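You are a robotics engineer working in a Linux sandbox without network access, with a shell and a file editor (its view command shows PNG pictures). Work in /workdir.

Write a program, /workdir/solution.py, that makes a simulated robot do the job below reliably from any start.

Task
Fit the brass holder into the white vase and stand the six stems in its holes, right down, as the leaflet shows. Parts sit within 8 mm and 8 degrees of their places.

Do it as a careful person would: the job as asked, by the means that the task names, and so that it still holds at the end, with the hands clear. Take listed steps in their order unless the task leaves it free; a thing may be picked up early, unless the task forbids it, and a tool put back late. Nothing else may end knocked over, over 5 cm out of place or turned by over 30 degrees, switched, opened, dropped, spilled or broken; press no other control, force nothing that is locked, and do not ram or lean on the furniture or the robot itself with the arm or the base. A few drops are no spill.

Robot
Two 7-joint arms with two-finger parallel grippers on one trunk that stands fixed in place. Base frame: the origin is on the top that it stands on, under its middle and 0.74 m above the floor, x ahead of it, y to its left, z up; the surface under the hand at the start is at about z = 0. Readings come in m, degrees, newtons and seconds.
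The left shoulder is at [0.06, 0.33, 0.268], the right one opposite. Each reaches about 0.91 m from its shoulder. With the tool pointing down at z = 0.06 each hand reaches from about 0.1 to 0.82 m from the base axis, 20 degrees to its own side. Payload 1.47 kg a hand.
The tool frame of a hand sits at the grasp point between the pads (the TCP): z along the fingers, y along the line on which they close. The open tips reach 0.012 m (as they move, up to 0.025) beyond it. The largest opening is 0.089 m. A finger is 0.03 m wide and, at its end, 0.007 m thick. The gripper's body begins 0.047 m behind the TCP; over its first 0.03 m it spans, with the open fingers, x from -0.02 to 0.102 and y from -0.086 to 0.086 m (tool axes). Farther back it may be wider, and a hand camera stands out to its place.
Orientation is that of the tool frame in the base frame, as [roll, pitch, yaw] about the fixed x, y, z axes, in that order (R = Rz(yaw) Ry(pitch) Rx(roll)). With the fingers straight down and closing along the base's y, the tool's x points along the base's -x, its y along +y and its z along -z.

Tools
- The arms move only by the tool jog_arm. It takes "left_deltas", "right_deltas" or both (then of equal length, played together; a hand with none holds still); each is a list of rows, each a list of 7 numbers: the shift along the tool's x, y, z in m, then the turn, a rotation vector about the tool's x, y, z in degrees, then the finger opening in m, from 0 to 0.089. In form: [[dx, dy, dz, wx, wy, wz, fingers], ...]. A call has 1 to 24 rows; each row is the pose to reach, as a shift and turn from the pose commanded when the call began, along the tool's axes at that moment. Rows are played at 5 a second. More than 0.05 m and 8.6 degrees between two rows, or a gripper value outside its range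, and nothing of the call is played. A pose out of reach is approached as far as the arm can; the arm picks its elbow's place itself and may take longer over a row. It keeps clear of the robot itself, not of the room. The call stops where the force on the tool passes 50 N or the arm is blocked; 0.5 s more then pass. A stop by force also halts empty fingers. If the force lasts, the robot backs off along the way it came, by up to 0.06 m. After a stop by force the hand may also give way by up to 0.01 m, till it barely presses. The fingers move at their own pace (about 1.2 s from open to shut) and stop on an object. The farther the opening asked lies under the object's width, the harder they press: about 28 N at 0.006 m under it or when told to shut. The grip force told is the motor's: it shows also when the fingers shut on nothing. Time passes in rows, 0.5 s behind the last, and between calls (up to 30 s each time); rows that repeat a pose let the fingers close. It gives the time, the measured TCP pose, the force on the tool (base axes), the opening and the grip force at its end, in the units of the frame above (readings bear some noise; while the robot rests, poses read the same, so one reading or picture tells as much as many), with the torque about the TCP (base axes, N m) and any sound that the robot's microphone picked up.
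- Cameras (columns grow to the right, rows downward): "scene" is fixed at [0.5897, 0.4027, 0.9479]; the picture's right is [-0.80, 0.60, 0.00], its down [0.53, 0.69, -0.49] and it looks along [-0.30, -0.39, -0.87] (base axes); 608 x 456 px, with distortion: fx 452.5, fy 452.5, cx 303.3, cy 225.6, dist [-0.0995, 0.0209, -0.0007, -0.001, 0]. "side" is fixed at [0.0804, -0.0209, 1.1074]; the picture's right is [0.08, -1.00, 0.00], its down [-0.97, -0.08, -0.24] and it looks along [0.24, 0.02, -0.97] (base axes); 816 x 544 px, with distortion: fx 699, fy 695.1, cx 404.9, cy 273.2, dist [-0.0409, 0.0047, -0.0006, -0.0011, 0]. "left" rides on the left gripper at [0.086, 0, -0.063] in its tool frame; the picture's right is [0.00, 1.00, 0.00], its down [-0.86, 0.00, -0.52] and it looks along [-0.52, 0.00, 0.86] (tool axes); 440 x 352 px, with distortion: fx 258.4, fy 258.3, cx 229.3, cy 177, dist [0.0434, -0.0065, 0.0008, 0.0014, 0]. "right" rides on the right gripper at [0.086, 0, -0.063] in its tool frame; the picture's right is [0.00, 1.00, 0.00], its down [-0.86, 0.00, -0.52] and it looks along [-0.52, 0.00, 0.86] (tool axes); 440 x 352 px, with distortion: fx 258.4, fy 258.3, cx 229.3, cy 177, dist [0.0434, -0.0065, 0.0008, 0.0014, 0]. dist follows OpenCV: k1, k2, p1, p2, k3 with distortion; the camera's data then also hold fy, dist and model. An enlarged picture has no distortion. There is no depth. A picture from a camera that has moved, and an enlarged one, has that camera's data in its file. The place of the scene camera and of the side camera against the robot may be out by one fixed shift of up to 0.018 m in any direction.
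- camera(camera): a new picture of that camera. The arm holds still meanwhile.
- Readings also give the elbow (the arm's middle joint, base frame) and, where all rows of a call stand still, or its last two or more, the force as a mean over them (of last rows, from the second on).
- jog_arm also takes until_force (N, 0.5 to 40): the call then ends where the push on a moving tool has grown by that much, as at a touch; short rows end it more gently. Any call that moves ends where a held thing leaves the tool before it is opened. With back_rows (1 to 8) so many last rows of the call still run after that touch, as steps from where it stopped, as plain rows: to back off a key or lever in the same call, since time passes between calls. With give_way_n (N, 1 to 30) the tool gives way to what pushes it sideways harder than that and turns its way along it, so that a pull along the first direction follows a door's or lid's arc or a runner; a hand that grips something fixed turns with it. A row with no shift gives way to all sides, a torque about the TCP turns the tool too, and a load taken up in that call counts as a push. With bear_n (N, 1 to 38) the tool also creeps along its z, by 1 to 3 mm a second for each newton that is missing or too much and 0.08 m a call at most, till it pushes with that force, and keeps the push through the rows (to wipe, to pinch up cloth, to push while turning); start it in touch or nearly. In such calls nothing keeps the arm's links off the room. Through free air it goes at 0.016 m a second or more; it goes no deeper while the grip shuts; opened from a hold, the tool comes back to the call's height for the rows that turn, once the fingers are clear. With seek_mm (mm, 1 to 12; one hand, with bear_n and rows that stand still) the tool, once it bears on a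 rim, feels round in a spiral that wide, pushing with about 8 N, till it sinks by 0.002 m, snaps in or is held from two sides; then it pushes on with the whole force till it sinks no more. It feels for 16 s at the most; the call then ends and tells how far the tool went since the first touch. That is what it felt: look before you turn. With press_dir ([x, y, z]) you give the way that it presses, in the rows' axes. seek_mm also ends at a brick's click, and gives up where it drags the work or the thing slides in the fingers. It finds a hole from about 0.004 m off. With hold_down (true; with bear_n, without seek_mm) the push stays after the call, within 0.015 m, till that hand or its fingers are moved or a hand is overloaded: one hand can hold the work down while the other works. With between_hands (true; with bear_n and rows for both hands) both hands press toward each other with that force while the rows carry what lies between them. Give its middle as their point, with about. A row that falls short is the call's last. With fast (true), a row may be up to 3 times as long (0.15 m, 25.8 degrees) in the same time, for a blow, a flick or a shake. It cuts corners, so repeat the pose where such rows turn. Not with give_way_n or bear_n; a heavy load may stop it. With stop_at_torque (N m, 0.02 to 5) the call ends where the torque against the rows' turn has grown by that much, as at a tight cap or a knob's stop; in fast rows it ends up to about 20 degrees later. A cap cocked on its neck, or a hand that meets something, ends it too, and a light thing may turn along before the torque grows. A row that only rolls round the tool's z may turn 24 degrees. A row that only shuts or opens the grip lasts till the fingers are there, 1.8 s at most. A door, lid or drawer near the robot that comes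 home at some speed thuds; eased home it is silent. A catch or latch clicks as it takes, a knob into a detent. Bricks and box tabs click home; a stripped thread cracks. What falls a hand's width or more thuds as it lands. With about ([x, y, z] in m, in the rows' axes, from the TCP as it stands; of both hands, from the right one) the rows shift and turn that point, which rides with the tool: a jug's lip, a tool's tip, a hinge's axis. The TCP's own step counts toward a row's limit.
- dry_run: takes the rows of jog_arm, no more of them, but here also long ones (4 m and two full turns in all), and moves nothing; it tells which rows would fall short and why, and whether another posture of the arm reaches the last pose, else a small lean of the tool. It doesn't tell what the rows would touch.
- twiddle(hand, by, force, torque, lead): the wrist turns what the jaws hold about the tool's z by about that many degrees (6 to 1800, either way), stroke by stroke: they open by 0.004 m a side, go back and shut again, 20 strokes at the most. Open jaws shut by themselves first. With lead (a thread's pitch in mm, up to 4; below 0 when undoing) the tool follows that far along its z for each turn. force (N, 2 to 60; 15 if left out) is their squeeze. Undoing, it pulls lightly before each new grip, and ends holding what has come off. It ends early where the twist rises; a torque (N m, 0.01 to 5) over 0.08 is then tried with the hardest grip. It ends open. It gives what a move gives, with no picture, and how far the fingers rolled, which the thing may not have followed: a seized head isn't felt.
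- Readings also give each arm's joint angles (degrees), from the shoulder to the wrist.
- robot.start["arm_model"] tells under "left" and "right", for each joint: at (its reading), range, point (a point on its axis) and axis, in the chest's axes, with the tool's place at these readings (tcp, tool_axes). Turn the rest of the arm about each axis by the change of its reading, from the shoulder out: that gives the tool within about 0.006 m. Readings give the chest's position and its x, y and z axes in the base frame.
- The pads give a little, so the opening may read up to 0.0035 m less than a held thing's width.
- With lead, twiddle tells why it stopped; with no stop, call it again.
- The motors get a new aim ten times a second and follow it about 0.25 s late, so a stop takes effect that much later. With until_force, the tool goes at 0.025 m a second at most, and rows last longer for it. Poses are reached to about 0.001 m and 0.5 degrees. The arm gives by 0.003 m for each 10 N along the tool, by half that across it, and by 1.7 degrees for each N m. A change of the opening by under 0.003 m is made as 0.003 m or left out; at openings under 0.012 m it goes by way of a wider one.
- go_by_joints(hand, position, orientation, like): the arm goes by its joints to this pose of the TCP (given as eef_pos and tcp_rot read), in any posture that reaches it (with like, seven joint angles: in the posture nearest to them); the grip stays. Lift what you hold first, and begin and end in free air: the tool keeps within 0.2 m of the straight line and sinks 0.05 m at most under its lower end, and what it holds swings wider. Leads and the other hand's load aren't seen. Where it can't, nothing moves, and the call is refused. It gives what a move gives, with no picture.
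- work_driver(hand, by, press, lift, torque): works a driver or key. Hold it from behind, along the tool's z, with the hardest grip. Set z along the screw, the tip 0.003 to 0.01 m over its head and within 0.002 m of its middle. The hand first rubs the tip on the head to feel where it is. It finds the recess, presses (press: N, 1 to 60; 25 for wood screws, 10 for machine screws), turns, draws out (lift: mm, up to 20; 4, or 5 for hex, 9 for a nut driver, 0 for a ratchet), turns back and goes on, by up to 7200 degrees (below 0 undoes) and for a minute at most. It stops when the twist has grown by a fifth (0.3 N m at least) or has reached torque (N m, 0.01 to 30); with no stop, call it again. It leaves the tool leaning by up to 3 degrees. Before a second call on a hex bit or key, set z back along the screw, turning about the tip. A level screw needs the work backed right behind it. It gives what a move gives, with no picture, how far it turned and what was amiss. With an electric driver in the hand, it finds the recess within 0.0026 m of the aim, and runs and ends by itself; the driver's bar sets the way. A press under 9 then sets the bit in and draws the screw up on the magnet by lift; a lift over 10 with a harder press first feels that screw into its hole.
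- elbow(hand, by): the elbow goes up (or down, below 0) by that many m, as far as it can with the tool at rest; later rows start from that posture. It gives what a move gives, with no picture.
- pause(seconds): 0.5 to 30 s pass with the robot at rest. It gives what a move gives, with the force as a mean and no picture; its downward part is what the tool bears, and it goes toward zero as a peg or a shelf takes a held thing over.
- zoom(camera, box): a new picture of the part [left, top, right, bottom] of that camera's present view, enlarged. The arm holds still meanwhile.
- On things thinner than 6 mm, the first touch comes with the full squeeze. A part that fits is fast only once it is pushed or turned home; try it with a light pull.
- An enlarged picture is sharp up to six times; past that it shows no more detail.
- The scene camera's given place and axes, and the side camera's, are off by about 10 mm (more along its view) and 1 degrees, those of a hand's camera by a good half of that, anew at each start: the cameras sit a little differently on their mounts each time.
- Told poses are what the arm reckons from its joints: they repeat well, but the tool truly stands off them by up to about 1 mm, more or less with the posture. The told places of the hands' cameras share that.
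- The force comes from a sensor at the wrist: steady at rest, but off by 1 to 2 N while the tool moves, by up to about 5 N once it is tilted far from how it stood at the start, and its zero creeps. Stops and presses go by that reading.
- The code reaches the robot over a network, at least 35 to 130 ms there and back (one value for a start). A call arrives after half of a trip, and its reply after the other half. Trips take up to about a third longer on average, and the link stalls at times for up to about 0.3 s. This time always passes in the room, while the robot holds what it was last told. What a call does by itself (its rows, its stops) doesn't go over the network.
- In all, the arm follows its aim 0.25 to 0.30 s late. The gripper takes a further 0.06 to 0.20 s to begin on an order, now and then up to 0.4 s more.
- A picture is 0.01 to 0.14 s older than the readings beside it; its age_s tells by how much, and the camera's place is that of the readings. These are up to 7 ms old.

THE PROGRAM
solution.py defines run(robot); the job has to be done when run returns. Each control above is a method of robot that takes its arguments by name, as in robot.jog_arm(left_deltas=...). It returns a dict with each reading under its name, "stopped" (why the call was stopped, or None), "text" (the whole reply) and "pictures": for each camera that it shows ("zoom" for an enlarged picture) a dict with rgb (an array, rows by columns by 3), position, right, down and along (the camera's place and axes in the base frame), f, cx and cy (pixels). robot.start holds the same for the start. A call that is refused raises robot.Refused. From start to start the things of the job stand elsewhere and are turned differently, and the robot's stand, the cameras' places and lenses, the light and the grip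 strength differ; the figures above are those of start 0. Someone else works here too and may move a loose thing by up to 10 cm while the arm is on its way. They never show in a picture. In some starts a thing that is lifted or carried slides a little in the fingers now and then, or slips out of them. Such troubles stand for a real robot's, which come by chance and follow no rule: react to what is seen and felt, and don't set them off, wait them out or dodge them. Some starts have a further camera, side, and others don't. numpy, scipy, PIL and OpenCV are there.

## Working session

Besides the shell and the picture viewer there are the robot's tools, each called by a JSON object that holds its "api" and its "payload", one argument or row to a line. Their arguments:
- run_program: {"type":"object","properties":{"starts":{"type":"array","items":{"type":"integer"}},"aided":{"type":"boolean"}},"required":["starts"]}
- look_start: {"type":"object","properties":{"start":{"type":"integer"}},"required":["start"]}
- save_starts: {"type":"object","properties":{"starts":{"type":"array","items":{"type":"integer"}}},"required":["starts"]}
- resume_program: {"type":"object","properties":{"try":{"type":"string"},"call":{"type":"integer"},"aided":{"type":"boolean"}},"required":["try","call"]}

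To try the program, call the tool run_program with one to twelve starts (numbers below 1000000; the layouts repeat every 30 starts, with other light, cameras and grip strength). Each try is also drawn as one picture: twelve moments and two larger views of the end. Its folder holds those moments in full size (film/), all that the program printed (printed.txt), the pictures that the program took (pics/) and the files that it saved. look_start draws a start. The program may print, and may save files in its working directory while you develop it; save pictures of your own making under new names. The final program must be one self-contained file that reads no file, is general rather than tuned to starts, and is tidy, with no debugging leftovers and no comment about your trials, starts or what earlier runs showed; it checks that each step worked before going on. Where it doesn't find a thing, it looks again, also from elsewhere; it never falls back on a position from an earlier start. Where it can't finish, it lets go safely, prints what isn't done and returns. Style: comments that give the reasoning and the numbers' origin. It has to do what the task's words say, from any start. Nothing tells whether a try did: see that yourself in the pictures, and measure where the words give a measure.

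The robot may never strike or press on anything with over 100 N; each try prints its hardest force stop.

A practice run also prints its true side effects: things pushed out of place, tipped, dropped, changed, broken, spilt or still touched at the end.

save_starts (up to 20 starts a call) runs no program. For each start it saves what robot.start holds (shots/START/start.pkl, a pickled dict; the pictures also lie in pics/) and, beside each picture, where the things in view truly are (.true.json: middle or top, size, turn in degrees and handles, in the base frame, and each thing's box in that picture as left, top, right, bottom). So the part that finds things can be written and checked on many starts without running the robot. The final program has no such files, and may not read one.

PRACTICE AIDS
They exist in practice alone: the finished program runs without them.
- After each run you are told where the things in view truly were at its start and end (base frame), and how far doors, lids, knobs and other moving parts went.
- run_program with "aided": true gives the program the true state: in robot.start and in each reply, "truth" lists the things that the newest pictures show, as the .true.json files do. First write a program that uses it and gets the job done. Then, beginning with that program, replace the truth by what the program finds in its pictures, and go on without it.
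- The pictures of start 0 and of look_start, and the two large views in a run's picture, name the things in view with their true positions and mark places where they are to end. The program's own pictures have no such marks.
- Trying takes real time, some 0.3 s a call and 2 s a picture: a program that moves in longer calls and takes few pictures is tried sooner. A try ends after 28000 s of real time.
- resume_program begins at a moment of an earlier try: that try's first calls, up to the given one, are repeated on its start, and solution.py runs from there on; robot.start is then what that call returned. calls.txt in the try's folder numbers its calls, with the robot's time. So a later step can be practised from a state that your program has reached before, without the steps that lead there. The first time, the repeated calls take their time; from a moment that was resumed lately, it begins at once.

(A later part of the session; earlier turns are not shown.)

{"api": "run_program", "payload": {
  "starts": [169,170,171,172,173,174,175,176,177,178,179,180]
}}

```text
start 169: the program ran to its end; ended at 271 s after 194 calls; force stops 0; side effects: none; picture: runs/028_start169/film.png
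truly, at the start (base frame, m): white vase middle [0.318, -0.196, 0.043], turned 167.0 degrees; brass stem holder middle [0.356, -0.606, 0.031], turned 134.0 degrees; yellow drumstick flower middle [0.27, 0.221, 0.036], turned -82.0 degrees; long eucalyptus sprig middle [0.311, 0.161, 0.036], turned -82.0 degrees; short eucalyptus sprig middle [0.289, 0.077, 0.036], turned -82.0 degrees; yellow drumstick flower middle [0.299, 0.013, 0.036], turned -82.0 degrees; long eucalyptus sprig middle [0.363, -0.357, 0.036], turned -99.0 degrees; short eucalyptus sprig middle [0.317, -0.436, 0.036], turned -99.0 degrees; vase parts board middle [0.316, 0.126, 0.02], turned -82.0 degrees; vase leaflet middle [0.65, -0.16, 0.133], turned -89.0 degrees; vase fittings board middle [0.347, -0.456, 0.02], turned -99.0 degrees
truly, at the end (base frame, m): white vase middle [0.318, -0.197, 0.043], turned 167.0 degrees; brass stem holder middle [0.318, -0.197, 0.076], turned 167.0 degrees; yellow drumstick flower middle [0.377, -0.211, 0.156], turned 133.0 degrees; long eucalyptus sprig middle [0.345, -0.203, 0.193], turned 175.0 degrees; short eucalyptus sprig middle [0.224, -0.176, 0.147], turned 179.0 degrees; yellow drumstick flower middle [0.258, -0.182, 0.156], turned 171.0 degrees; long eucalyptus sprig middle [0.291, -0.189, 0.193], turned 156.0 degrees; short eucalyptus sprig middle [0.411, -0.218, 0.147], turned 8.0 degrees; vase fittings board middle [0.347, -0.456, 0.02], turned -99.0 degrees
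The holder is in the vase and the six stems stand in it.

start 170: the program ran to its end; ended at 283 s after 218 calls; force stops 0; side effects: none; picture: runs/028_start170/film.png
truly, at the start (base frame, m): white vase middle [0.394, -0.162, 0.043], turned -45.0 degrees; brass stem holder middle [0.397, -0.499, 0.032], turned 18.0 degrees; yellow drumstick flower middle [0.276, 0.262, 0.036], turned -73.0 degrees; long eucalyptus sprig middle [0.326, 0.209, 0.036], turned -73.0 degrees; short eucalyptus sprig middle [0.318, 0.123, 0.036], turned -73.0 degrees; yellow drumstick flower middle [0.337, 0.061, 0.036], turned -73.0 degrees; long eucalyptus sprig middle [0.325, -0.313, 0.036], turned -87.0 degrees; short eucalyptus sprig middle [0.296, -0.4, 0.036], turned -87.0 degrees; vase parts board middle [0.336, 0.176, 0.02], turned -73.0 degrees; vase leaflet middle [0.64, -0.109, 0.133], turned -88.0 degrees; vase fittings board middle [0.33, -0.413, 0.02], turned -87.0 degrees
truly, at the end (base frame, m): white vase middle [0.393, -0.162, 0.043], turned -45.0 degrees; brass stem holder middle [0.393, -0.161, 0.076], turned 135.0 degrees; yellow drumstick flower middle [0.351, -0.117, 0.156], turned 118.0 degrees; long eucalyptus sprig middle [0.374, -0.141, 0.193], turned 146.0 degrees; short eucalyptus sprig middle [0.326, -0.093, 0.147], turned 121.0 degrees; yellow drumstick flower middle [0.438, -0.203, 0.156], turned -9.0 degrees; long eucalyptus sprig middle [0.413, -0.181, 0.193], turned 151.0 degrees; short eucalyptus sprig middle [0.461, -0.229, 0.147], turned -64.0 degrees; vase fittings board middle [0.33, -0.413, 0.02], turned -87.0 degrees
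Trouble: the holder is not between the fingers.
The holder is in the vase and the six stems stand in it.

start 171: the program ran to its end; ended at 231 s after 190 calls; force stops 0; side effects: none; picture: runs/028_start171/film.png
truly, at the start (base frame, m): white vase middle [0.393, -0.152, 0.043], turned 44.0 degrees; brass stem holder middle [0.297, -0.491, 0.032], turned 166.0 degrees; yellow drumstick flower middle [0.294, 0.277, 0.036], turned -88.0 degrees; long eucalyptus sprig middle [0.328, 0.214, 0.036], turned -88.0 degrees; short eucalyptus sprig middle [0.299, 0.132, 0.036], turned -88.0 degrees; yellow drumstick flower middle [0.302, 0.067, 0.036], turned -88.0 degrees; long eucalyptus sprig middle [0.342, -0.305, 0.036], turned -83.0 degrees; short eucalyptus sprig middle [0.32, -0.394, 0.036], turned -83.0 degrees; vase leaflet middle [0.642, -0.026, 0.133], turned -89.0 degrees; vase parts board middle [0.33, 0.179, 0.02], turned -88.0 degrees; vase fittings board middle [0.354, -0.404, 0.02], turned -83.0 degrees
truly, at the end (base frame, m): white vase middle [0.393, -0.153, 0.043], turned 44.0 degrees; brass stem holder middle [0.393, -0.153, 0.076], turned -136.0 degrees; yellow drumstick flower middle [0.349, -0.196, 0.156], turned -136.0 degrees; long eucalyptus sprig middle [0.372, -0.172, 0.193], turned -135.0 degrees; short eucalyptus sprig middle [0.325, -0.221, 0.147], turned 50.0 degrees; yellow drumstick flower middle [0.436, -0.11, 0.156], turned -131.0 degrees; long eucalyptus sprig middle [0.414, -0.135, 0.193], turned 30.0 degrees; short eucalyptus sprig middle [0.461, -0.086, 0.147], turned 10.0 degrees; vase fittings board middle [0.354, -0.404, 0.02], turned -83.0 degrees
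The holder is in the vase and the six stems stand in it.

start 172: the program ran to its end; ended at 250 s after 189 calls; force stops 0; side effects: none; picture: runs/028_start172/film.png
truly, at the start (base frame, m): white vase middle [0.329, -0.124, 0.043], turned 131.0 degrees; brass stem holder middle [0.301, -0.51, 0.032], turned 124.0 degrees; yellow drumstick flower middle [0.306, 0.353, 0.036], turned -103.0 degrees; long eucalyptus sprig middle [0.322, 0.283, 0.036], turned -103.0 degrees; short eucalyptus sprig middle [0.273, 0.212, 0.036], turned -103.0 degrees; yellow drumstick flower middle [0.258, 0.149, 0.036], turned -103.0 degrees; long eucalyptus sprig middle [0.345, -0.304, 0.036], turned -101.0 degrees; short eucalyptus sprig middle [0.297, -0.381, 0.036], turned -101.0 degrees; vase leaflet middle [0.638, -0.107, 0.133], turned -91.0 degrees; vase parts board middle [0.315, 0.248, 0.02], turned -103.0 degrees; vase fittings board middle [0.326, -0.402, 0.02], turned -101.0 degrees
truly, at the end (base frame, m): white vase middle [0.328, -0.124, 0.043], turned 131.0 degrees; brass stem holder middle [0.328, -0.124, 0.076], turned 131.0 degrees; yellow drumstick flower middle [0.289, -0.078, 0.156], turned 131.0 degrees; long eucalyptus sprig middle [0.311, -0.103, 0.193], turned 130.0 degrees; short eucalyptus sprig middle [0.266, -0.052, 0.147], turned 115.0 degrees; yellow drumstick flower middle [0.368, -0.171, 0.156], turned 134.0 degrees; long eucalyptus sprig middle [0.347, -0.145, 0.193], turned 143.0 degrees; short eucalyptus sprig middle [0.392, -0.197, 0.147], turned 146.0 degrees; vase fittings board middle [0.326, -0.402, 0.02], turned -101.0 degrees
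The holder is in the vase and the six stems stand in it.

start 173: the program ran to its end; ended at 286 s after 206 calls; force stops 0; side effects: none; picture: runs/028_start173/film.png
truly, at the start (base frame, m): white vase middle [0.401, -0.144, 0.043], turned -9.0 degrees; brass stem holder middle [0.328, -0.561, 0.032], turned 20.0 degrees; yellow drumstick flower middle [0.289, 0.282, 0.036], turned -85.0 degrees; long eucalyptus sprig middle [0.327, 0.22, 0.036], turned -85.0 degrees; short eucalyptus sprig middle [0.301, 0.137, 0.036], turned -85.0 degrees; yellow drumstick flower middle [0.306, 0.072, 0.036], turned -85.0 degrees; long eucalyptus sprig middle [0.356, -0.33, 0.036], turned -89.0 degrees; short eucalyptus sprig middle [0.326, -0.415, 0.036], turned -89.0 degrees; vase leaflet middle [0.646, -0.057, 0.133], turned -92.0 degrees; vase parts board middle [0.33, 0.185, 0.02], turned -85.0 degrees; vase fittings board middle [0.359, -0.43, 0.02], turned -89.0 degrees
truly, at the end (base frame, m): white vase middle [0.402, -0.143, 0.043], turned -9.0 degrees; brass stem holder middle [0.402, -0.143, 0.076], turned -9.0 degrees; yellow drumstick flower middle [0.462, -0.152, 0.156], turned 167.0 degrees; long eucalyptus sprig middle [0.375, -0.139, 0.193], turned -158.0 degrees; short eucalyptus sprig middle [0.497, -0.157, 0.147], turned 174.0 degrees; yellow drumstick flower middle [0.342, -0.133, 0.156], turned -179.0 degrees; long eucalyptus sprig middle [0.429, -0.148, 0.193], turned 9.0 degrees; short eucalyptus sprig middle [0.307, -0.128, 0.147], turned 173.0 degrees; vase fittings board middle [0.359, -0.43, 0.02], turned -89.0 degrees
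The holder is in the vase and the six stems stand in it.

start 174: the program ran to its end; ended at 260 s after 194 calls; force stops 0; side effects: none; picture: runs/028_start174/film.png
truly, at the start (base frame, m): white vase middle [0.432, -0.155, 0.043], turned -178.0 degrees; brass stem holder middle [0.384, -0.534, 0.032], turned 171.0 degrees; yellow drumstick flower middle [0.337, 0.295, 0.036], turned -96.0 degrees; long eucalyptus sprig middle [0.361, 0.227, 0.036], turned -96.0 degrees; short eucalyptus sprig middle [0.32, 0.151, 0.036], turned -96.0 degrees; yellow drumstick flower middle [0.314, 0.086, 0.036], turned -96.0 degrees; long eucalyptus sprig middle [0.34, -0.379, 0.036], turned -93.0 degrees; short eucalyptus sprig middle [0.303, -0.462, 0.036], turned -93.0 degrees; vase parts board middle [0.358, 0.192, 0.02], turned -96.0 degrees; vase leaflet middle [0.646, -0.145, 0.133], turned -91.0 degrees; vase fittings board middle [0.335, -0.478, 0.02], turned -93.0 degrees
truly, at the end (base frame, m): white vase middle [0.431, -0.156, 0.043], turned -177.0 degrees; brass stem holder middle [0.431, -0.155, 0.076], turned -177.0 degrees; yellow drumstick flower middle [0.492, -0.152, 0.156], turned -166.0 degrees; long eucalyptus sprig middle [0.459, -0.154, 0.193], turned 153.0 degrees; short eucalyptus sprig middle [0.527, -0.151, 0.147], turned -144.0 degrees; yellow drumstick flower middle [0.37, -0.158, 0.156], turned -175.0 degrees; long eucalyptus sprig middle [0.403, -0.153, 0.193], turned -178.0 degrees; short eucalyptus sprig middle [0.335, -0.161, 0.147], turned 165.0 degrees; vase fittings board middle [0.335, -0.478, 0.02], turned -93.0 degrees
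The holder is in the vase and the six stems stand in it.

start 175: the program ran to its end; ended at 242 s after 191 calls; force stops 0; side effects: none; picture: runs/028_start175/film.png
truly, at the start (base frame, m): white vase middle [0.306, -0.096, 0.043], turned -55.0 degrees; brass stem holder middle [0.279, -0.482, 0.032], turned -176.0 degrees; yellow drumstick flower middle [0.255, 0.387, 0.036], turned -81.0 degrees; long eucalyptus sprig middle [0.297, 0.328, 0.036], turned -81.0 degrees; short eucalyptus sprig middle [0.278, 0.244, 0.036], turned -81.0 degrees; yellow drumstick flower middle [0.289, 0.18, 0.036], turned -81.0 degrees; long eucalyptus sprig middle [0.287, -0.247, 0.036], turned -87.0 degrees; short eucalyptus sprig middle [0.259, -0.334, 0.036], turned -87.0 degrees; vase leaflet middle [0.597, -0.028, 0.133], turned -90.0 degrees; vase parts board middle [0.303, 0.294, 0.02], turned -81.0 degrees; vase fittings board middle [0.293, -0.347, 0.02], turned -87.0 degrees
truly, at the end (base frame, m): white vase middle [0.305, -0.096, 0.043], turned -55.0 degrees; brass stem holder middle [0.305, -0.096, 0.076], turned -55.0 degrees; yellow drumstick flower middle [0.269, -0.047, 0.156], turned 119.0 degrees; long eucalyptus sprig middle [0.286, -0.075, 0.193], turned 118.0 degrees; short eucalyptus sprig middle [0.25, -0.018, 0.147], turned 107.0 degrees; yellow drumstick flower middle [0.338, -0.148, 0.156], turned 94.0 degrees; long eucalyptus sprig middle [0.322, -0.118, 0.193], turned 146.0 degrees; short eucalyptus sprig middle [0.36, -0.175, 0.147], turned -16.0 degrees; vase fittings board middle [0.293, -0.347, 0.02], turned -87.0 degrees
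The holder is in the vase and the six stems stand in it.

start 176: the program ran to its end; ended at 269 s after 191 calls; force stops 0; side effects: none; picture: runs/028_start176/film.png
truly, at the start (base frame, m): white vase middle [0.331, -0.153, 0.043], turned -71.0 degrees; brass stem holder middle [0.374, -0.532, 0.032], turned -32.0 degrees; yellow drumstick flower middle [0.263, 0.308, 0.036], turned -76.0 degrees; long eucalyptus sprig middle [0.311, 0.253, 0.036], turned -76.0 degrees; short eucalyptus sprig middle [0.299, 0.167, 0.036], turned -76.0 degrees; yellow drumstick flower middle [0.316, 0.105, 0.036], turned -76.0 degrees; long eucalyptus sprig middle [0.362, -0.307, 0.036], turned -96.0 degrees; short eucalyptus sprig middle [0.321, -0.388, 0.036], turned -96.0 degrees; vase parts board middle [0.32, 0.219, 0.02], turned -76.0 degrees; vase leaflet middle [0.643, -0.077, 0.133], turned -88.0 degrees; vase fittings board middle [0.353, -0.406, 0.02], turned -96.0 degrees
truly, at the end (base frame, m): white vase middle [0.332, -0.153, 0.043], turned -71.0 degrees; brass stem holder middle [0.333, -0.154, 0.076], turned 109.0 degrees; yellow drumstick flower middle [0.313, -0.096, 0.156], turned 108.0 degrees; long eucalyptus sprig middle [0.323, -0.127, 0.193], turned 120.0 degrees; short eucalyptus sprig middle [0.302, -0.063, 0.147], turned 109.0 degrees; yellow drumstick flower middle [0.353, -0.211, 0.156], turned 96.0 degrees; long eucalyptus sprig middle [0.342, -0.18, 0.193], turned 114.0 degrees; short eucalyptus sprig middle [0.363, -0.245, 0.147], turned 106.0 degrees; vase fittings board middle [0.353, -0.406, 0.02], turned -96.0 degrees
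The holder is in the vase and the six stems stand in it.

start 177: the program ran to its end; ended at 267 s after 199 calls; force stops 0; side effects: none; picture: runs/028_start177/film.png
truly, at the start (base frame, m): white vase middle [0.424, -0.095, 0.043], turned -30.0 degrees; brass stem holder middle [0.386, -0.479, 0.031], turned -63.0 degrees; yellow drumstick flower middle [0.327, 0.364, 0.036], turned -99.0 degrees; long eucalyptus sprig middle [0.348, 0.295, 0.036], turned -99.0 degrees; short eucalyptus sprig middle [0.303, 0.221, 0.036], turned -99.0 degrees; yellow drumstick flower middle [0.293, 0.157, 0.036], turned -99.0 degrees; long eucalyptus sprig middle [0.38, -0.237, 0.036], turned -90.0 degrees; short eucalyptus sprig middle [0.348, -0.322, 0.036], turned -90.0 degrees; vase leaflet middle [0.643, -0.06, 0.133], turned -90.0 degrees; vase fittings board middle [0.381, -0.337, 0.02], turned -90.0 degrees; vase parts board middle [0.343, 0.26, 0.02], turned -99.0 degrees
truly, at the end (base frame, m): white vase middle [0.422, -0.095, 0.043], turned -30.0 degrees; brass stem holder middle [0.423, -0.095, 0.076], turned -30.0 degrees; yellow drumstick flower middle [0.37, -0.066, 0.156], turned 149.0 degrees; long eucalyptus sprig middle [0.399, -0.083, 0.193], turned 153.0 degrees; short eucalyptus sprig middle [0.34, -0.047, 0.147], turned 153.0 degrees; yellow drumstick flower middle [0.476, -0.126, 0.156], turned 11.0 degrees; long eucalyptus sprig middle [0.446, -0.11, 0.193], turned 15.0 degrees; short eucalyptus sprig middle [0.506, -0.144, 0.147], turned -29.0 degrees; vase fittings board middle [0.381, -0.337, 0.02], turned -90.0 degrees
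The holder is in the vase and the six stems stand in it.

start 178: the program ran to its end; ended at 265 s after 196 calls; force stops 0; side effects: none; picture: runs/028_start178/film.png
truly, at the start (base frame, m): white vase middle [0.326, -0.107, 0.043], turned 156.0 degrees; brass stem holder middle [0.306, -0.469, 0.032], turned -43.0 degrees; yellow drumstick flower middle [0.258, 0.328, 0.036], turned -73.0 degrees; long eucalyptus sprig middle [0.308, 0.275, 0.036], turned -73.0 degrees; short eucalyptus sprig middle [0.301, 0.189, 0.036], turned -73.0 degrees; yellow drumstick flower middle [0.32, 0.127, 0.036], turned -73.0 degrees; long eucalyptus sprig middle [0.321, -0.26, 0.036], turned -80.0 degrees; short eucalyptus sprig middle [0.304, -0.349, 0.036], turned -80.0 degrees; vase parts board middle [0.319, 0.242, 0.02], turned -73.0 degrees; vase leaflet middle [0.63, -0.035, 0.133], turned -91.0 degrees; vase fittings board middle [0.339, -0.358, 0.02], turned -80.0 degrees
truly, at the end (base frame, m): white vase middle [0.325, -0.107, 0.043], turned 156.0 degrees; brass stem holder middle [0.325, -0.107, 0.076], turned -24.0 degrees; yellow drumstick flower middle [0.269, -0.083, 0.156], turned 154.0 degrees; long eucalyptus sprig middle [0.298, -0.101, 0.193], turned 164.0 degrees; short eucalyptus sprig middle [0.412, -0.149, 0.147], turned 143.0 degrees; yellow drumstick flower middle [0.381, -0.133, 0.156], turned 144.0 degrees; long eucalyptus sprig middle [0.352, -0.114, 0.193], turned 155.0 degrees; short eucalyptus sprig middle [0.237, -0.069, 0.147], turned 137.0 degrees; vase fittings board middle [0.339, -0.358, 0.02], turned -80.0 degrees
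The holder is in the vase and the six stems stand in it.

start 179: the program ran to its end; ended at 240 s after 196 calls; force stops 0; side effects: none; picture: runs/028_start179/film.png
truly, at the start (base frame, m): white vase middle [0.426, -0.17, 0.043], turned -148.0 degrees; brass stem holder middle [0.387, -0.472, 0.032], turned 168.0 degrees; yellow drumstick flower middle [0.242, 0.29, 0.036], turned -69.0 degrees; long eucalyptus sprig middle [0.296, 0.241, 0.036], turned -69.0 degrees; short eucalyptus sprig middle [0.295, 0.154, 0.036], turned -69.0 degrees; yellow drumstick flower middle [0.318, 0.094, 0.036], turned -69.0 degrees; long eucalyptus sprig middle [0.315, -0.303, 0.036], turned -91.0 degrees; short eucalyptus sprig middle [0.281, -0.387, 0.036], turned -91.0 degrees; vase parts board middle [0.309, 0.208, 0.02], turned -69.0 degrees; vase leaflet middle [0.631, -0.164, 0.133], turned -90.0 degrees; vase fittings board middle [0.314, -0.403, 0.02], turned -91.0 degrees
truly, at the end (base frame, m): white vase middle [0.426, -0.17, 0.043], turned -148.0 degrees; brass stem holder middle [0.425, -0.171, 0.076], turned -148.0 degrees; yellow drumstick flower middle [0.374, -0.203, 0.156], turned -148.0 degrees; long eucalyptus sprig middle [0.403, -0.186, 0.193], turned -119.0 degrees; short eucalyptus sprig middle [0.345, -0.223, 0.147], turned -156.0 degrees; yellow drumstick flower middle [0.477, -0.138, 0.156], turned 178.0 degrees; long eucalyptus sprig middle [0.45, -0.157, 0.193], turned 20.0 degrees; short eucalyptus sprig middle [0.507, -0.12, 0.147], turned -128.0 degrees; vase fittings board middle [0.314, -0.403, 0.02], turned -91.0 degrees
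The holder is in the vase and the six stems stand in it.

start 180: the program ran to its end; ended at 269 s after 208 calls; force stops 0; side effects: none; picture: runs/028_start180/film.png
truly, at the start (base frame, m): white vase middle [0.432, -0.086, 0.043], turned 66.0 degrees; brass stem holder middle [0.31, -0.479, 0.032], turned 71.0 degrees; yellow drumstick flower middle [0.274, 0.37, 0.036], turned -84.0 degrees; long eucalyptus sprig middle [0.313, 0.309, 0.036], turned -84.0 degrees; short eucalyptus sprig middle [0.289, 0.226, 0.036], turned -84.0 degrees; yellow drumstick flower middle [0.297, 0.161, 0.036], turned -84.0 degrees; long eucalyptus sprig middle [0.354, -0.264, 0.036], turned -90.0 degrees; short eucalyptus sprig middle [0.322, -0.349, 0.036], turned -90.0 degrees; vase leaflet middle [0.636, 0.029, 0.133], turned -86.0 degrees; vase parts board middle [0.317, 0.274, 0.02], turned -84.0 degrees; vase fittings board middle [0.355, -0.364, 0.02], turned -90.0 degrees
truly, at the end (base frame, m): white vase middle [0.432, -0.084, 0.043], turned 66.0 degrees; brass stem holder middle [0.432, -0.084, 0.076], turned 66.0 degrees; yellow drumstick flower middle [0.458, -0.029, 0.156], turned -107.0 degrees; long eucalyptus sprig middle [0.419, -0.109, 0.193], turned -117.0 degrees; short eucalyptus sprig middle [0.471, 0.004, 0.147], turned -115.0 degrees; yellow drumstick flower middle [0.409, -0.14, 0.156], turned -105.0 degrees; long eucalyptus sprig middle [0.44, -0.058, 0.193], turned -117.0 degrees; short eucalyptus sprig middle [0.394, -0.172, 0.147], turned 48.0 degrees; vase fittings board middle [0.355, -0.363, 0.02], turned -90.0 degrees
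The holder is in the vase and the six stems stand in it.
```

```bash
cd /workdir && python tmp/sum.py '027_*' '028_*' | cut -c1-330
```

```text
027_start156 surveys 1 | HELD 0.97 [-0.   0.  -4.9 -0.5 -0.4  0. ]
027_start157 surveys 1 | 
027_start158 surveys 1 | 
027_start159 surveys 2 | REFUSED ; REFUSED ; REFUSED
027_start160 surveys 1 | 
027_start162 surveys 1 | 
027_start163 surveys 1 | 
027_start164 surveys 1 | HELD 0.99 [-0.  -0.5 -4.6 -0.  -0.3 -0.1] ; HELD 0.96 [ 0.1 -0.  -5.3  0.3  0.  -0. ] ; REFUSED ; DEPTH 2 [-0.6  1.5  7.2]
027_start165 surveys 1 | REFUSED
027_start166 surveys 1 | 
027_start167 surveys 1 | HELD 0.98 [ 0.  -0.  -2.9  0.1  0.  -0.1] ; DEPTH 0 [ 0.3  0.  41.6]
027_start168 surveys 1 | 
028_start169 surveys 1 | 
028_start170 surveys 2 | TROUBLE the holder is not between the fingers ; REFUSED ; DEPTH 0 [ 0.2  0.2 44.7]
028_start171 surveys 1 | 
028_start172 surveys 1 | 
028_start173 surveys 1 | 
028_start174 surveys 1 | DEPTH 5 [-1.1 -0.4 -3.6]
028_start175 surveys 1 | HELD 0.98 [-0.5  0.  -2.6  0.6 -0.1 -0.1]
028_start176 surveys 1 | 
028_start177 surveys 1 | REFUSED
028_start178 surveys 1 | DEPTH 3 [-1.  -1.4 -3.1]
028_start179 surveys 1 | 
028_start180 surveys 1 | REFUSED ; REFUSED
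HFIT 25 min [ 0.82 -2.5  -1.6  -4.5  -6.4  -3.1  -0.4 ] max [0.98 4.1  0.7  4.4  8.2  1.7  0.3 ] sd [0.05 1.6  0.67 1.84 2.45 1.45 0.17]
LAST 25 min [ 0.19 -1.8  -0.2  -0.9  -0.9  -0.4  -0.6 ] max [1.  1.4 8.3 3.1 0.6 0.3 0.1] sd [0.16 0.58 1.6  0.75 0.3  0.18 0.13]
VFIT 24 min [ 0.8 -1.4 -2.1 -1.   0.  -0.2 -0.3] max [1.  1.7 1.4 0.8 0.1 0.2 0.1] sd [0.06 0.86 0.99 0.45 0.03 0.11 0.11]
SEAT 24 min [ 0.5  0.5 -0.3 -0.6 -0.1 -0.2] max [2.3 2.6 7.5 0.1 0.6 0.1] sd [0.39 0.43 1.92 0.17 0.15 0.09]
INSPECT 48 min [ 0.88 -1.9  -1.6  -2.6  -0.4  -0.3  -0.4 ] max [1.  1.3 1.6 0.1 0.5 0.3 0.4] sd [0.03 0.72 0.71 0.48 0.19 0.15 0.17]
STANDS- 144 min [0.] max [0.02] sd [0.]
STALK 144 min [0.16] max [0.27] sd [0.03]
STEM 144 min [ 0.17 -3.   -2.8  -9.   33.   -0.91] max [ 0.27  2.7   4.2   6.8  38.7   0.81] sd [0.03 0.96 1.47 1.98 0.96 0.34]
INHAND 291 min [ 0.1 -0.1 -2.5  0.  -2.5 -0.1  0. ] max [0.55 0.   3.2  0.1  5.3  0.1  0.  ] sd [0.12 0.01 0.32 0.01 0.46 0.01 0.  ]
FOOT 291 min [-0.01  0.73] max [0.01 0.95] sd [0.   0.03]
HOLE 291 min [ 0.81 -2.3  -3.3  -1.5  -0.2  -0.2  -0.8 ] max [1.  2.1 2.5 0.9 0.2 0.3 1. ] sd [0.03 0.54 0.65 0.43 0.09 0.07 0.23]
DEPTH 142 min [-2.  -1.5 -2.9] max [1.2 0.9 1.1] sd [0.49 0.43 0.82]
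STANDS+ 288 min [0.15] max [0.64] sd [0.09]
```

```bash
cd /workdir && ls && cat build.sh && wc -l src/* && ./build.sh final && wc -l solution.py && sed -n 1,330p solution.py
```

```text
__pycache__
build.sh
pics
runs
shots
solution.py
src
src_bak1
src_bak2
src_bak3
start0
tmp
#!/bin/bash
# build.sh dev [extra files] | final
cd /workdir
if [ "$1" = dev ]; then shift; cat src/a_head.py src/b_motion.py src/c_vision.py src/d_search.py src/dev.py src/e_job.py "$@" > solution.py
else python tmp/final.py; fi
python -m py_compile solution.py && wc -l solution.py
    99 src/a_head.py
   194 src/aided.py
   312 src/b_motion.py
    41 src/base.py
   247 src/c_vision.py
   145 src/d_search.py
    43 src/dev.py
   717 src/e_job.py
    16 src/hook_drop.py
    34 src/hook_side.py
    20 src/hook_vase.py
  1868 total
1481 solution.py
1481 solution.py
"""Fit the brass holder into the white vase, then stand the six stems in it in the leaflet's order.

Only the hands' cameras are used: they can be calibrated on the fingers, and up close they show a part
and its place in one picture. The parts' outlines are fitted to the pictures' edges, every contact is
made with a small force limit, and each step is checked by sight or touch. After any trouble the hand
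sets down what it holds, and the job goes on from a new look at the table.

Poses are 4 x 4 matrices in the base frame. Lengths are in m, and the parts' sizes are as measured.
"""
import collections
import itertools

import cv2
import numpy as np
from scipy import ndimage
from scipy.spatial.transform import Rotation

UP = np.array([0.0, 0.0, 1.0])
OPEN = 0.089


class Trouble(Exception):
    """A step did not work; the text says what was seen or felt."""


# ---------------------------------------------------------------- geometry

def unit(v):
    v = np.asarray(v, float)
    return v / np.linalg.norm(v, axis=-1, keepdims=True)


def turn(axis, degrees):
    return Rotation.from_rotvec(unit(axis) * degrees, degrees=True).as_matrix()


def heading(degrees):
    return np.array([np.cos(np.radians(degrees)), np.sin(np.radians(degrees)), 0.0])


def pose(position=(0, 0, 0), axes=np.eye(3)):
    T = np.eye(4)
    T[:3, :3], T[:3, 3] = axes, position
    return T


def frame(origin, z, x):
    """The pose with this z axis whose x axis comes nearest to `x`."""
    z = unit(z)
    y = unit(np.cross(z, x))
    return pose(origin, np.column_stack([np.cross(y, z), y, z]))


def spun(axis, degrees):
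    return pose(axes=turn(axis, degrees))


def apply(T, points):
    return np.asarray(points, float) @ T[:3, :3].T + T[:3, 3]


def inverse(T):
    return pose(-T[:3, :3].T @ T[:3, 3], T[:3, :3].T)


def shifted(T, by):
    return pose(T[:3, 3] + by, T[:3, :3])


def nudged(T, six):
    """T after a small shift and turn (m, radians) along its own axes."""
    return T @ pose(six[:3], Rotation.from_rotvec(six[3:]).as_matrix())


def distance(A, B):
    return np.linalg.norm(A[:3, 3] - B[:3, 3])


def angle_between(A, B):
    return np.degrees(Rotation.from_matrix(A[:3, :3].T @ B[:3, :3]).magnitude())


def between(A, B, share):
    w = Rotation.from_matrix(A[:3, :3].T @ B[:3, :3]).as_rotvec()
    return pose(A[:3, 3] + share * (B[:3, 3] - A[:3, 3]),
                A[:3, :3] @ Rotation.from_rotvec(share * w).as_matrix())


def beads(a, b, radius, count):
    """Balls (x, y, z, radius) along a line."""
    return np.c_[np.linspace(a, b, count), np.broadcast_to(radius, count)]


def carried(T, balls):
    """Balls after one pose, or after each of many."""
    centres = balls[:, :3] @ np.swapaxes(T[..., :3, :3], -1, -2) + T[..., None, :3, 3]
    return np.concatenate([centres, np.broadcast_to(balls[:, 3:], centres.shape[:-1] + (1,))], -1)


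# ------------------------------------------------------------------ motion

# The gripper's body and its camera as balls in the tool frame, from the data sheet and side views of it.
BODY = np.array([(0, 0.026, -0.074, 0.034), (0, -0.026, -0.074, 0.034), (0, 0.016, -0.115, 0.04),
                 (0, -0.016, -0.115, 0.04), (0, 0, -0.16, 0.05), (-0.038, 0, -0.103, 0.027),
                 (0.09, 0, -0.077, 0.025), (0.058, 0, -0.105, 0.018)])
NOTHING = np.zeros((0, 4))
# Joint angles (alike for both arms): the hand down in front of the shoulder, and turned aside to wait.
READY = np.radians([20, -20, 0, 115, 0, 80, -160])
ASIDE = np.radians([-45, -25, 0, 120, 0, 85, -120])


def finger_balls(opening):
    """Pads (0.03 m wide, 0.007 m thick) and links in the tool frame."""
    half = opening / 2
    one = [(x, half + 0.005, z, 0.009) for x in (-0.008, 0.008) for z in (0.015, -0.004)]
    one += [(0, half + 0.011, -0.025, 0.016), (0, 0.038 + 0.75 * half, -0.045, 0.016)]
    return np.r_[one, np.array(one) * (1, -1, 1, 1)]


def gaps(a, b):
    """The least gap between two sets of balls, for each posture."""
    p, q = a[..., :3], b[..., :3]
    square = (p * p).sum(-1)[..., :, None] + (q * q).sum(-1)[..., None, :] - 2 * p @ np.swapaxes(q, -1, -2)
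    return (np.sqrt(np.abs(square)) - a[..., :, None, 3] - b[..., None, :, 3]).min((-1, -2))


class Chain:
    """One arm's joints (radians), for many postures at once."""

    def __init__(self, start, side):
        model = start["arm_model"][side]
        chest = pose(start["chest position"], np.array(start["chest axes"]).T)
        self.at = np.radians(model["at"])
        self.low, self.high = np.radians(model["range"]).T
        self.points = apply(chest, model["point"])
        self.axes = unit(np.array(model["axis"]) @ chest[:3, :3].T)
        self.cross = np.cross(np.eye(3), self.axes[:, None, :])
        self.tool = chest @ pose(model["tcp"], Rotation.from_matrix(np.array(model["tool_axes"]).T).as_matrix())

    def forward(self, q):
        """Tool poses, and a point and the direction of every joint's axis."""
        q = np.atleast_2d(q)
        T = np.tile(np.eye(4), (len(q), 1, 1))
        points, axes = [], []
        for point, axis, K, a in zip(self.points, self.axes, self.cross, (q - self.at).T):
            points.append(T[:, :3, :3] @ point + T[:, :3, 3])
            axes.append(T[:, :3, :3] @ axis)
            step = np.tile(np.eye(4), (len(q), 1, 1))
            step[:, :3, :3] += np.sin(a)[:, None, None] * K + (1 - np.cos(a))[:, None, None] * (K @ K)
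            step[:, :3, 3] = point - step[:, :3, :3] @ point
            T = T @ step
        return T @ self.tool, np.stack(points, 1), np.stack(axes, 1)

    def toward(self, q, goals, damping=1e-6):
        """The least joint motion toward a pose each (as the robot jogs), the errors and the Jacobians.

        A radian of the tool's turn counts as 0.3 m, about the length from the wrist to the fingertips."""
        T, points, axes = self.forward(q)
        J = np.concatenate([np.cross(axes, T[:, None, :3, 3] - points), 0.3 * axes], 2).transpose(0, 2, 1)
        twist = Rotation.from_matrix(goals[..., :3, :3] @ T[:, :3, :3].transpose(0, 2, 1)).as_rotvec()
        error = np.c_[goals[..., :3, 3] - T[:, :3, 3], 0.3 * twist]
        Jt = J.transpose(0, 2, 1)
        return (Jt @ np.linalg.solve(J @ Jt + damping * np.eye(6), error[..., None]))[..., 0], error, J

    def solve(self, q, goals):
        """Leads each seed to its pose, 0.12 rad clear of the joints' ends; tells also which of them got there."""
        for i in range(36):
            q = np.clip(q, self.low + 0.12, self.high - 0.12)
            step, error, _ = self.toward(q, goals, 1e-3 if i < 28 else 1e-5)
            q = q + step / np.maximum(1, np.abs(step).max(1, keepdims=True) / 0.5)
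        return q, np.linalg.norm(error, axis=1) < 3e-4

    def links(self, q):
        """Tool poses, and balls that hold the upper arm (3), the forearm (5) and the wrist (3), sized from pictures."""
        T, points, axes = self.forward(q)
        wrist, z = points[:, 4], T[:, :3, 2]
        back = axes[:, 4] * np.sign(np.sum(axes[:, 4] * (points[:, 3] - wrist), 1, keepdims=True))
        centres = ([points[:, 1], (points[:, 1] + points[:, 2]) / 2, points[:, 3]]
                   + [wrist + back * d for d in (0.29, 0.22, 0.155, 0.10, 0.05)]
                   + [wrist, T[:, :3, 3] - 0.255 * z, T[:, :3, 3] - 0.205 * z])
        radii = [0.115, 0.105, 0.115, 0.09, 0.07, 0.07, 0.08, 0.085, 0.09, 0.06, 0.052]
        return T, np.concatenate([np.stack(centres, 1), np.broadcast_to(radii, (len(T), 11))[..., None]], 2)


class Room:
    """What the arms keep off: the table, the leaflet, and named things as boxes or as balls."""

    def __init__(self):
        self.leaflet = None
        self.boxes, self.light = {}, []
        # The robot's own camera mast and the arms' columns, as the fixed cameras show them.
        self.things = {"stand": np.r_[beads((0, 0, 0.1), (-0.14, 0, 0.8), 0.04, 12),
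                                      beads((0.05, 0, 0.07), (-0.05, 0, 0.07), 0.06, 3),
                                      beads((0.06, 0.33, 0.04), (0.06, 0.33, 0.16), 0.075, 3),
                                      beads((0.06, -0.33, 0.04), (0.06, -0.33, 0.16), 0.075, 3)]}

    def gap(self, balls, floor, skip=()):
        gap = np.minimum((balls[..., 2] - balls[..., 3]).min(-1) - floor,
                         gaps(balls, np.concatenate([b for name, b in self.things.items() if name not in skip])))
        for name, (T, size) in self.boxes.items():
            if name not in skip:
                out = np.abs(apply(inverse(T), balls[..., :3])) - np.array(size) / 2
                gap = np.minimum(gap, (np.linalg.norm(np.maximum(out, 0), axis=-1) - balls[..., 3]).min(-1))
        if self.leaflet is not None:
            x, _, z = np.moveaxis(apply(inverse(self.leaflet), balls[..., :3]), -1, 0)
            # From its front edge the leaflet leans back by 30 degrees, 0.265 m high; a wall stands behind it.
            sheet = np.maximum(-0.866 * x + 0.5 * z, z - 0.265)
            gap = np.minimum(gap, (np.minimum(sheet, 0.2 - x) - balls[..., 3]).min(-1))
        return gap


class Arm:
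    def __init__(self, robot, side, room):
        self.robot, self.side, self.room = robot, side, room
        self.chain = Chain(robot.start, side)
        self.rng = np.random.default_rng(0)
        self.other = None
        self.grip, self.load, self.width = OPEN, NOTHING, 0.0
        self.read(robot.start)
        self.aim = self.tool

    def read(self, reply):
        get = lambda name: np.array(reply[f"{self.side}_{name}"], float)
        self.tool = pose(get("eef_pos"), Rotation.from_euler("xyz", get("tcp_rot"), degrees=True).as_matrix())
        self.joints = np.radians(get("joint angles"))
        self.opening = float(get("opening"))
        # Fingers that were told to shut close up as soon as nothing is between them.
        if len(self.load) and self.opening < self.width - 0.002:
            self.load, self.aim = NOTHING, self.tool
            raise Trouble(f"what the {self.side} hand held has slipped out")

    def tips(self):
        """The fingers and what they hold, as balls in the tool frame."""
        return np.r_[finger_balls(self.grip), self.load]

    def balls(self, q=None):
        T, links = self.chain.links(self.joints if q is None else q)
        return np.r_[links[0], carried(T[0], np.r_[BODY, self.tips()])]

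    def gap(self, q, close=None, tips=None, other=None):
        """The least gap to the room and the robot for each posture.

        On their way all parts stay over the stems' rests (0.055 m). At their work the fingers may be next to
        the table and to the things named in `close`, and where nothing else goes they may brush a light thing."""
        T, links = self.chain.links(q)
        body, tips = carried(T, BODY), carried(T, self.tips() if tips is None else tips)
        hand = np.concatenate([body, tips], 1)
        room = self.room.gap(hand, 0.055) if close is None else np.minimum.reduce([
            self.room.gap(body, 0.015), self.room.gap(tips, -1, (*close, *self.room.light)),
            np.maximum(0.004, self.room.gap(tips, -1, close))])
        # The robot wants a margin between its arms; the generous balls of one arm may overlap a little.
        return np.minimum.reduce([room, self.room.gap(links[:, 2:], 0.055),
                                  gaps(np.concatenate([links, hand], 1), self.other.balls(other)) - 0.01,
                                  gaps(hand, links[:, :7]) + 0.02, gaps(links[:, 7:], links[:, :2]) + 0.02])

    def postures(self, ways, seeds=40, near=None, **setting):
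        """Postures from which the arm can jog through a way (a list of poses): (cost, way, posture), best first."""
        chain, near = self.chain, self.joints if near is None else near
        way = np.repeat(np.arange(len(ways)), seeds)
        q = np.where(np.arange(len(way))[:, None] % 2, near, READY) + self.rng.normal(0, 1, (len(way), 7)) * (
            np.arange(len(way))[:, None] % seeds // 2 * (2.4 / seeds))
        q, reached = chain.solve(q, np.array(ways)[way, 0])
        first = q = q[reached]
        way = way[reached]
        worst = np.full((len(q), 3), 9.0)
        for k in range(len(ways[0])):
            legs = [(w[max(k - 1, 0)], w[k]) for w in ways]
            steps = 1 + int(max(max(distance(a, b) / 0.03, angle_between(a, b) / 8) for a, b in legs))
            for i in range(steps):
                if not len(q):
                    return []
                goals = np.array([between(a, b, (i + 1) / steps) for a, b in legs])[way]
                for _ in range(2):
                    step, _, J = chain.toward(q, goals)
                    q = q + np.clip(step, -0.5, 0.5)
                # The slack to a joint's end, the ease of motion (it is nil in a singular posture) and the gap.
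                worst = np.minimum(worst, np.c_[np.minimum(q - chain.low, chain.high - q).min(1),
                                                np.linalg.svd(J, compute_uv=False)[:, -1], self.gap(q, **setting)])
                good = (worst > (0.08, 0.025, 0.003)).all(1)
                first, q, way, worst = first[good], q[good], way[good], worst[good]
        if not len(q):
            return []
        # Cheap is little motion (of the big joints above all), reserve in the three measures, and a high elbow.
        cost = (np.linalg.norm((first - near) * [1, 1, 0.8, 0.8, 0.5, 0.5, 0.3], axis=1) + 0.6 * np.abs(first[:, 2])
                + np.maximum(0, (0.35, 0.08, 0.04) - worst) @ (8, 60, 80)
                + 15 * np.maximum(0, 0.35 - chain.forward(first)[1][:, 3, 2]))
        return [(cost[i], way[i], first[i]) for i in np.argsort(cost)]

    def route(self, goal, margin, direct):
        """The postures of a free path in joint space, or None: two random trees grow from its ends till they meet."""
        ends = np.array([self.joints, goal])
        room = self.gap(ends)

        def reach(a, b):
            """The free postures from a toward b, and if they get there. Next to an end, as much gap as it has will do."""
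            q = np.linspace(a, b, 2 + int(np.abs(b - a).max() / 0.05))[1:]
            wanted = np.minimum(margin, (room + 0.04 * np.abs(q[:, None] - ends).max(2)).min(1) - 0.004)
            free = np.cumprod(self.gap(q) >= wanted).sum()
            return q[:free], free == len(q)

        def nearest(tree, q):
            return min(tree, key=lambda branch: np.linalg.norm(branch[-1] - q))

        if direct and reach(*ends)[1]:
            return [goal]
        trees = [[ends[0]]], [[ends[1]]]
        for i in range(600):
            own, other = trees[i % 2], trees[1 - i % 2]
            aim = self.rng.dirichlet((0.5, 0.5, 0.5)) @ [own[self.rng.integers(len(own))][-1], ends[1 - i % 2], READY]
            aim = np.clip(aim + self.rng.normal(0, 0.2 + i / 1000, 7), self.chain.low + 0.15, self.chain.high - 0.15)
            branch = nearest(own, aim)
            free, _ = reach(branch[-1], aim)
            if len(free) < 3:
                continue
            own.append(branch + [free[2 * len(free) // 3]])
            facing = nearest(other, own[-1][-1])
            free, met = reach(facing[-1], own[-1][-1])
            if met:
                path = facing + own[-1][::-1] if i % 2 else own[-1] + facing[::-1]
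                kept = [0]
                while kept[-1] < len(path) - 1:
                    last = len(path) - (1 if direct or kept[-1] else 2)
                    kept.append(next(k for k in range(last, 0, -1) if k == kept[-1] + 1 or reach(path[kept[-1]], path[k])[1]))
                return [path[k] for k in kept[1:]]
            if len(free) >= 3:
                other.append(facing + [free[2 * len(free) // 3]])
        return None

    def swing(self, q, goal=None, splits=2):
        """Go to a posture by the joints, in pieces short enough to stay on the planned line; tells if it got there."""
```

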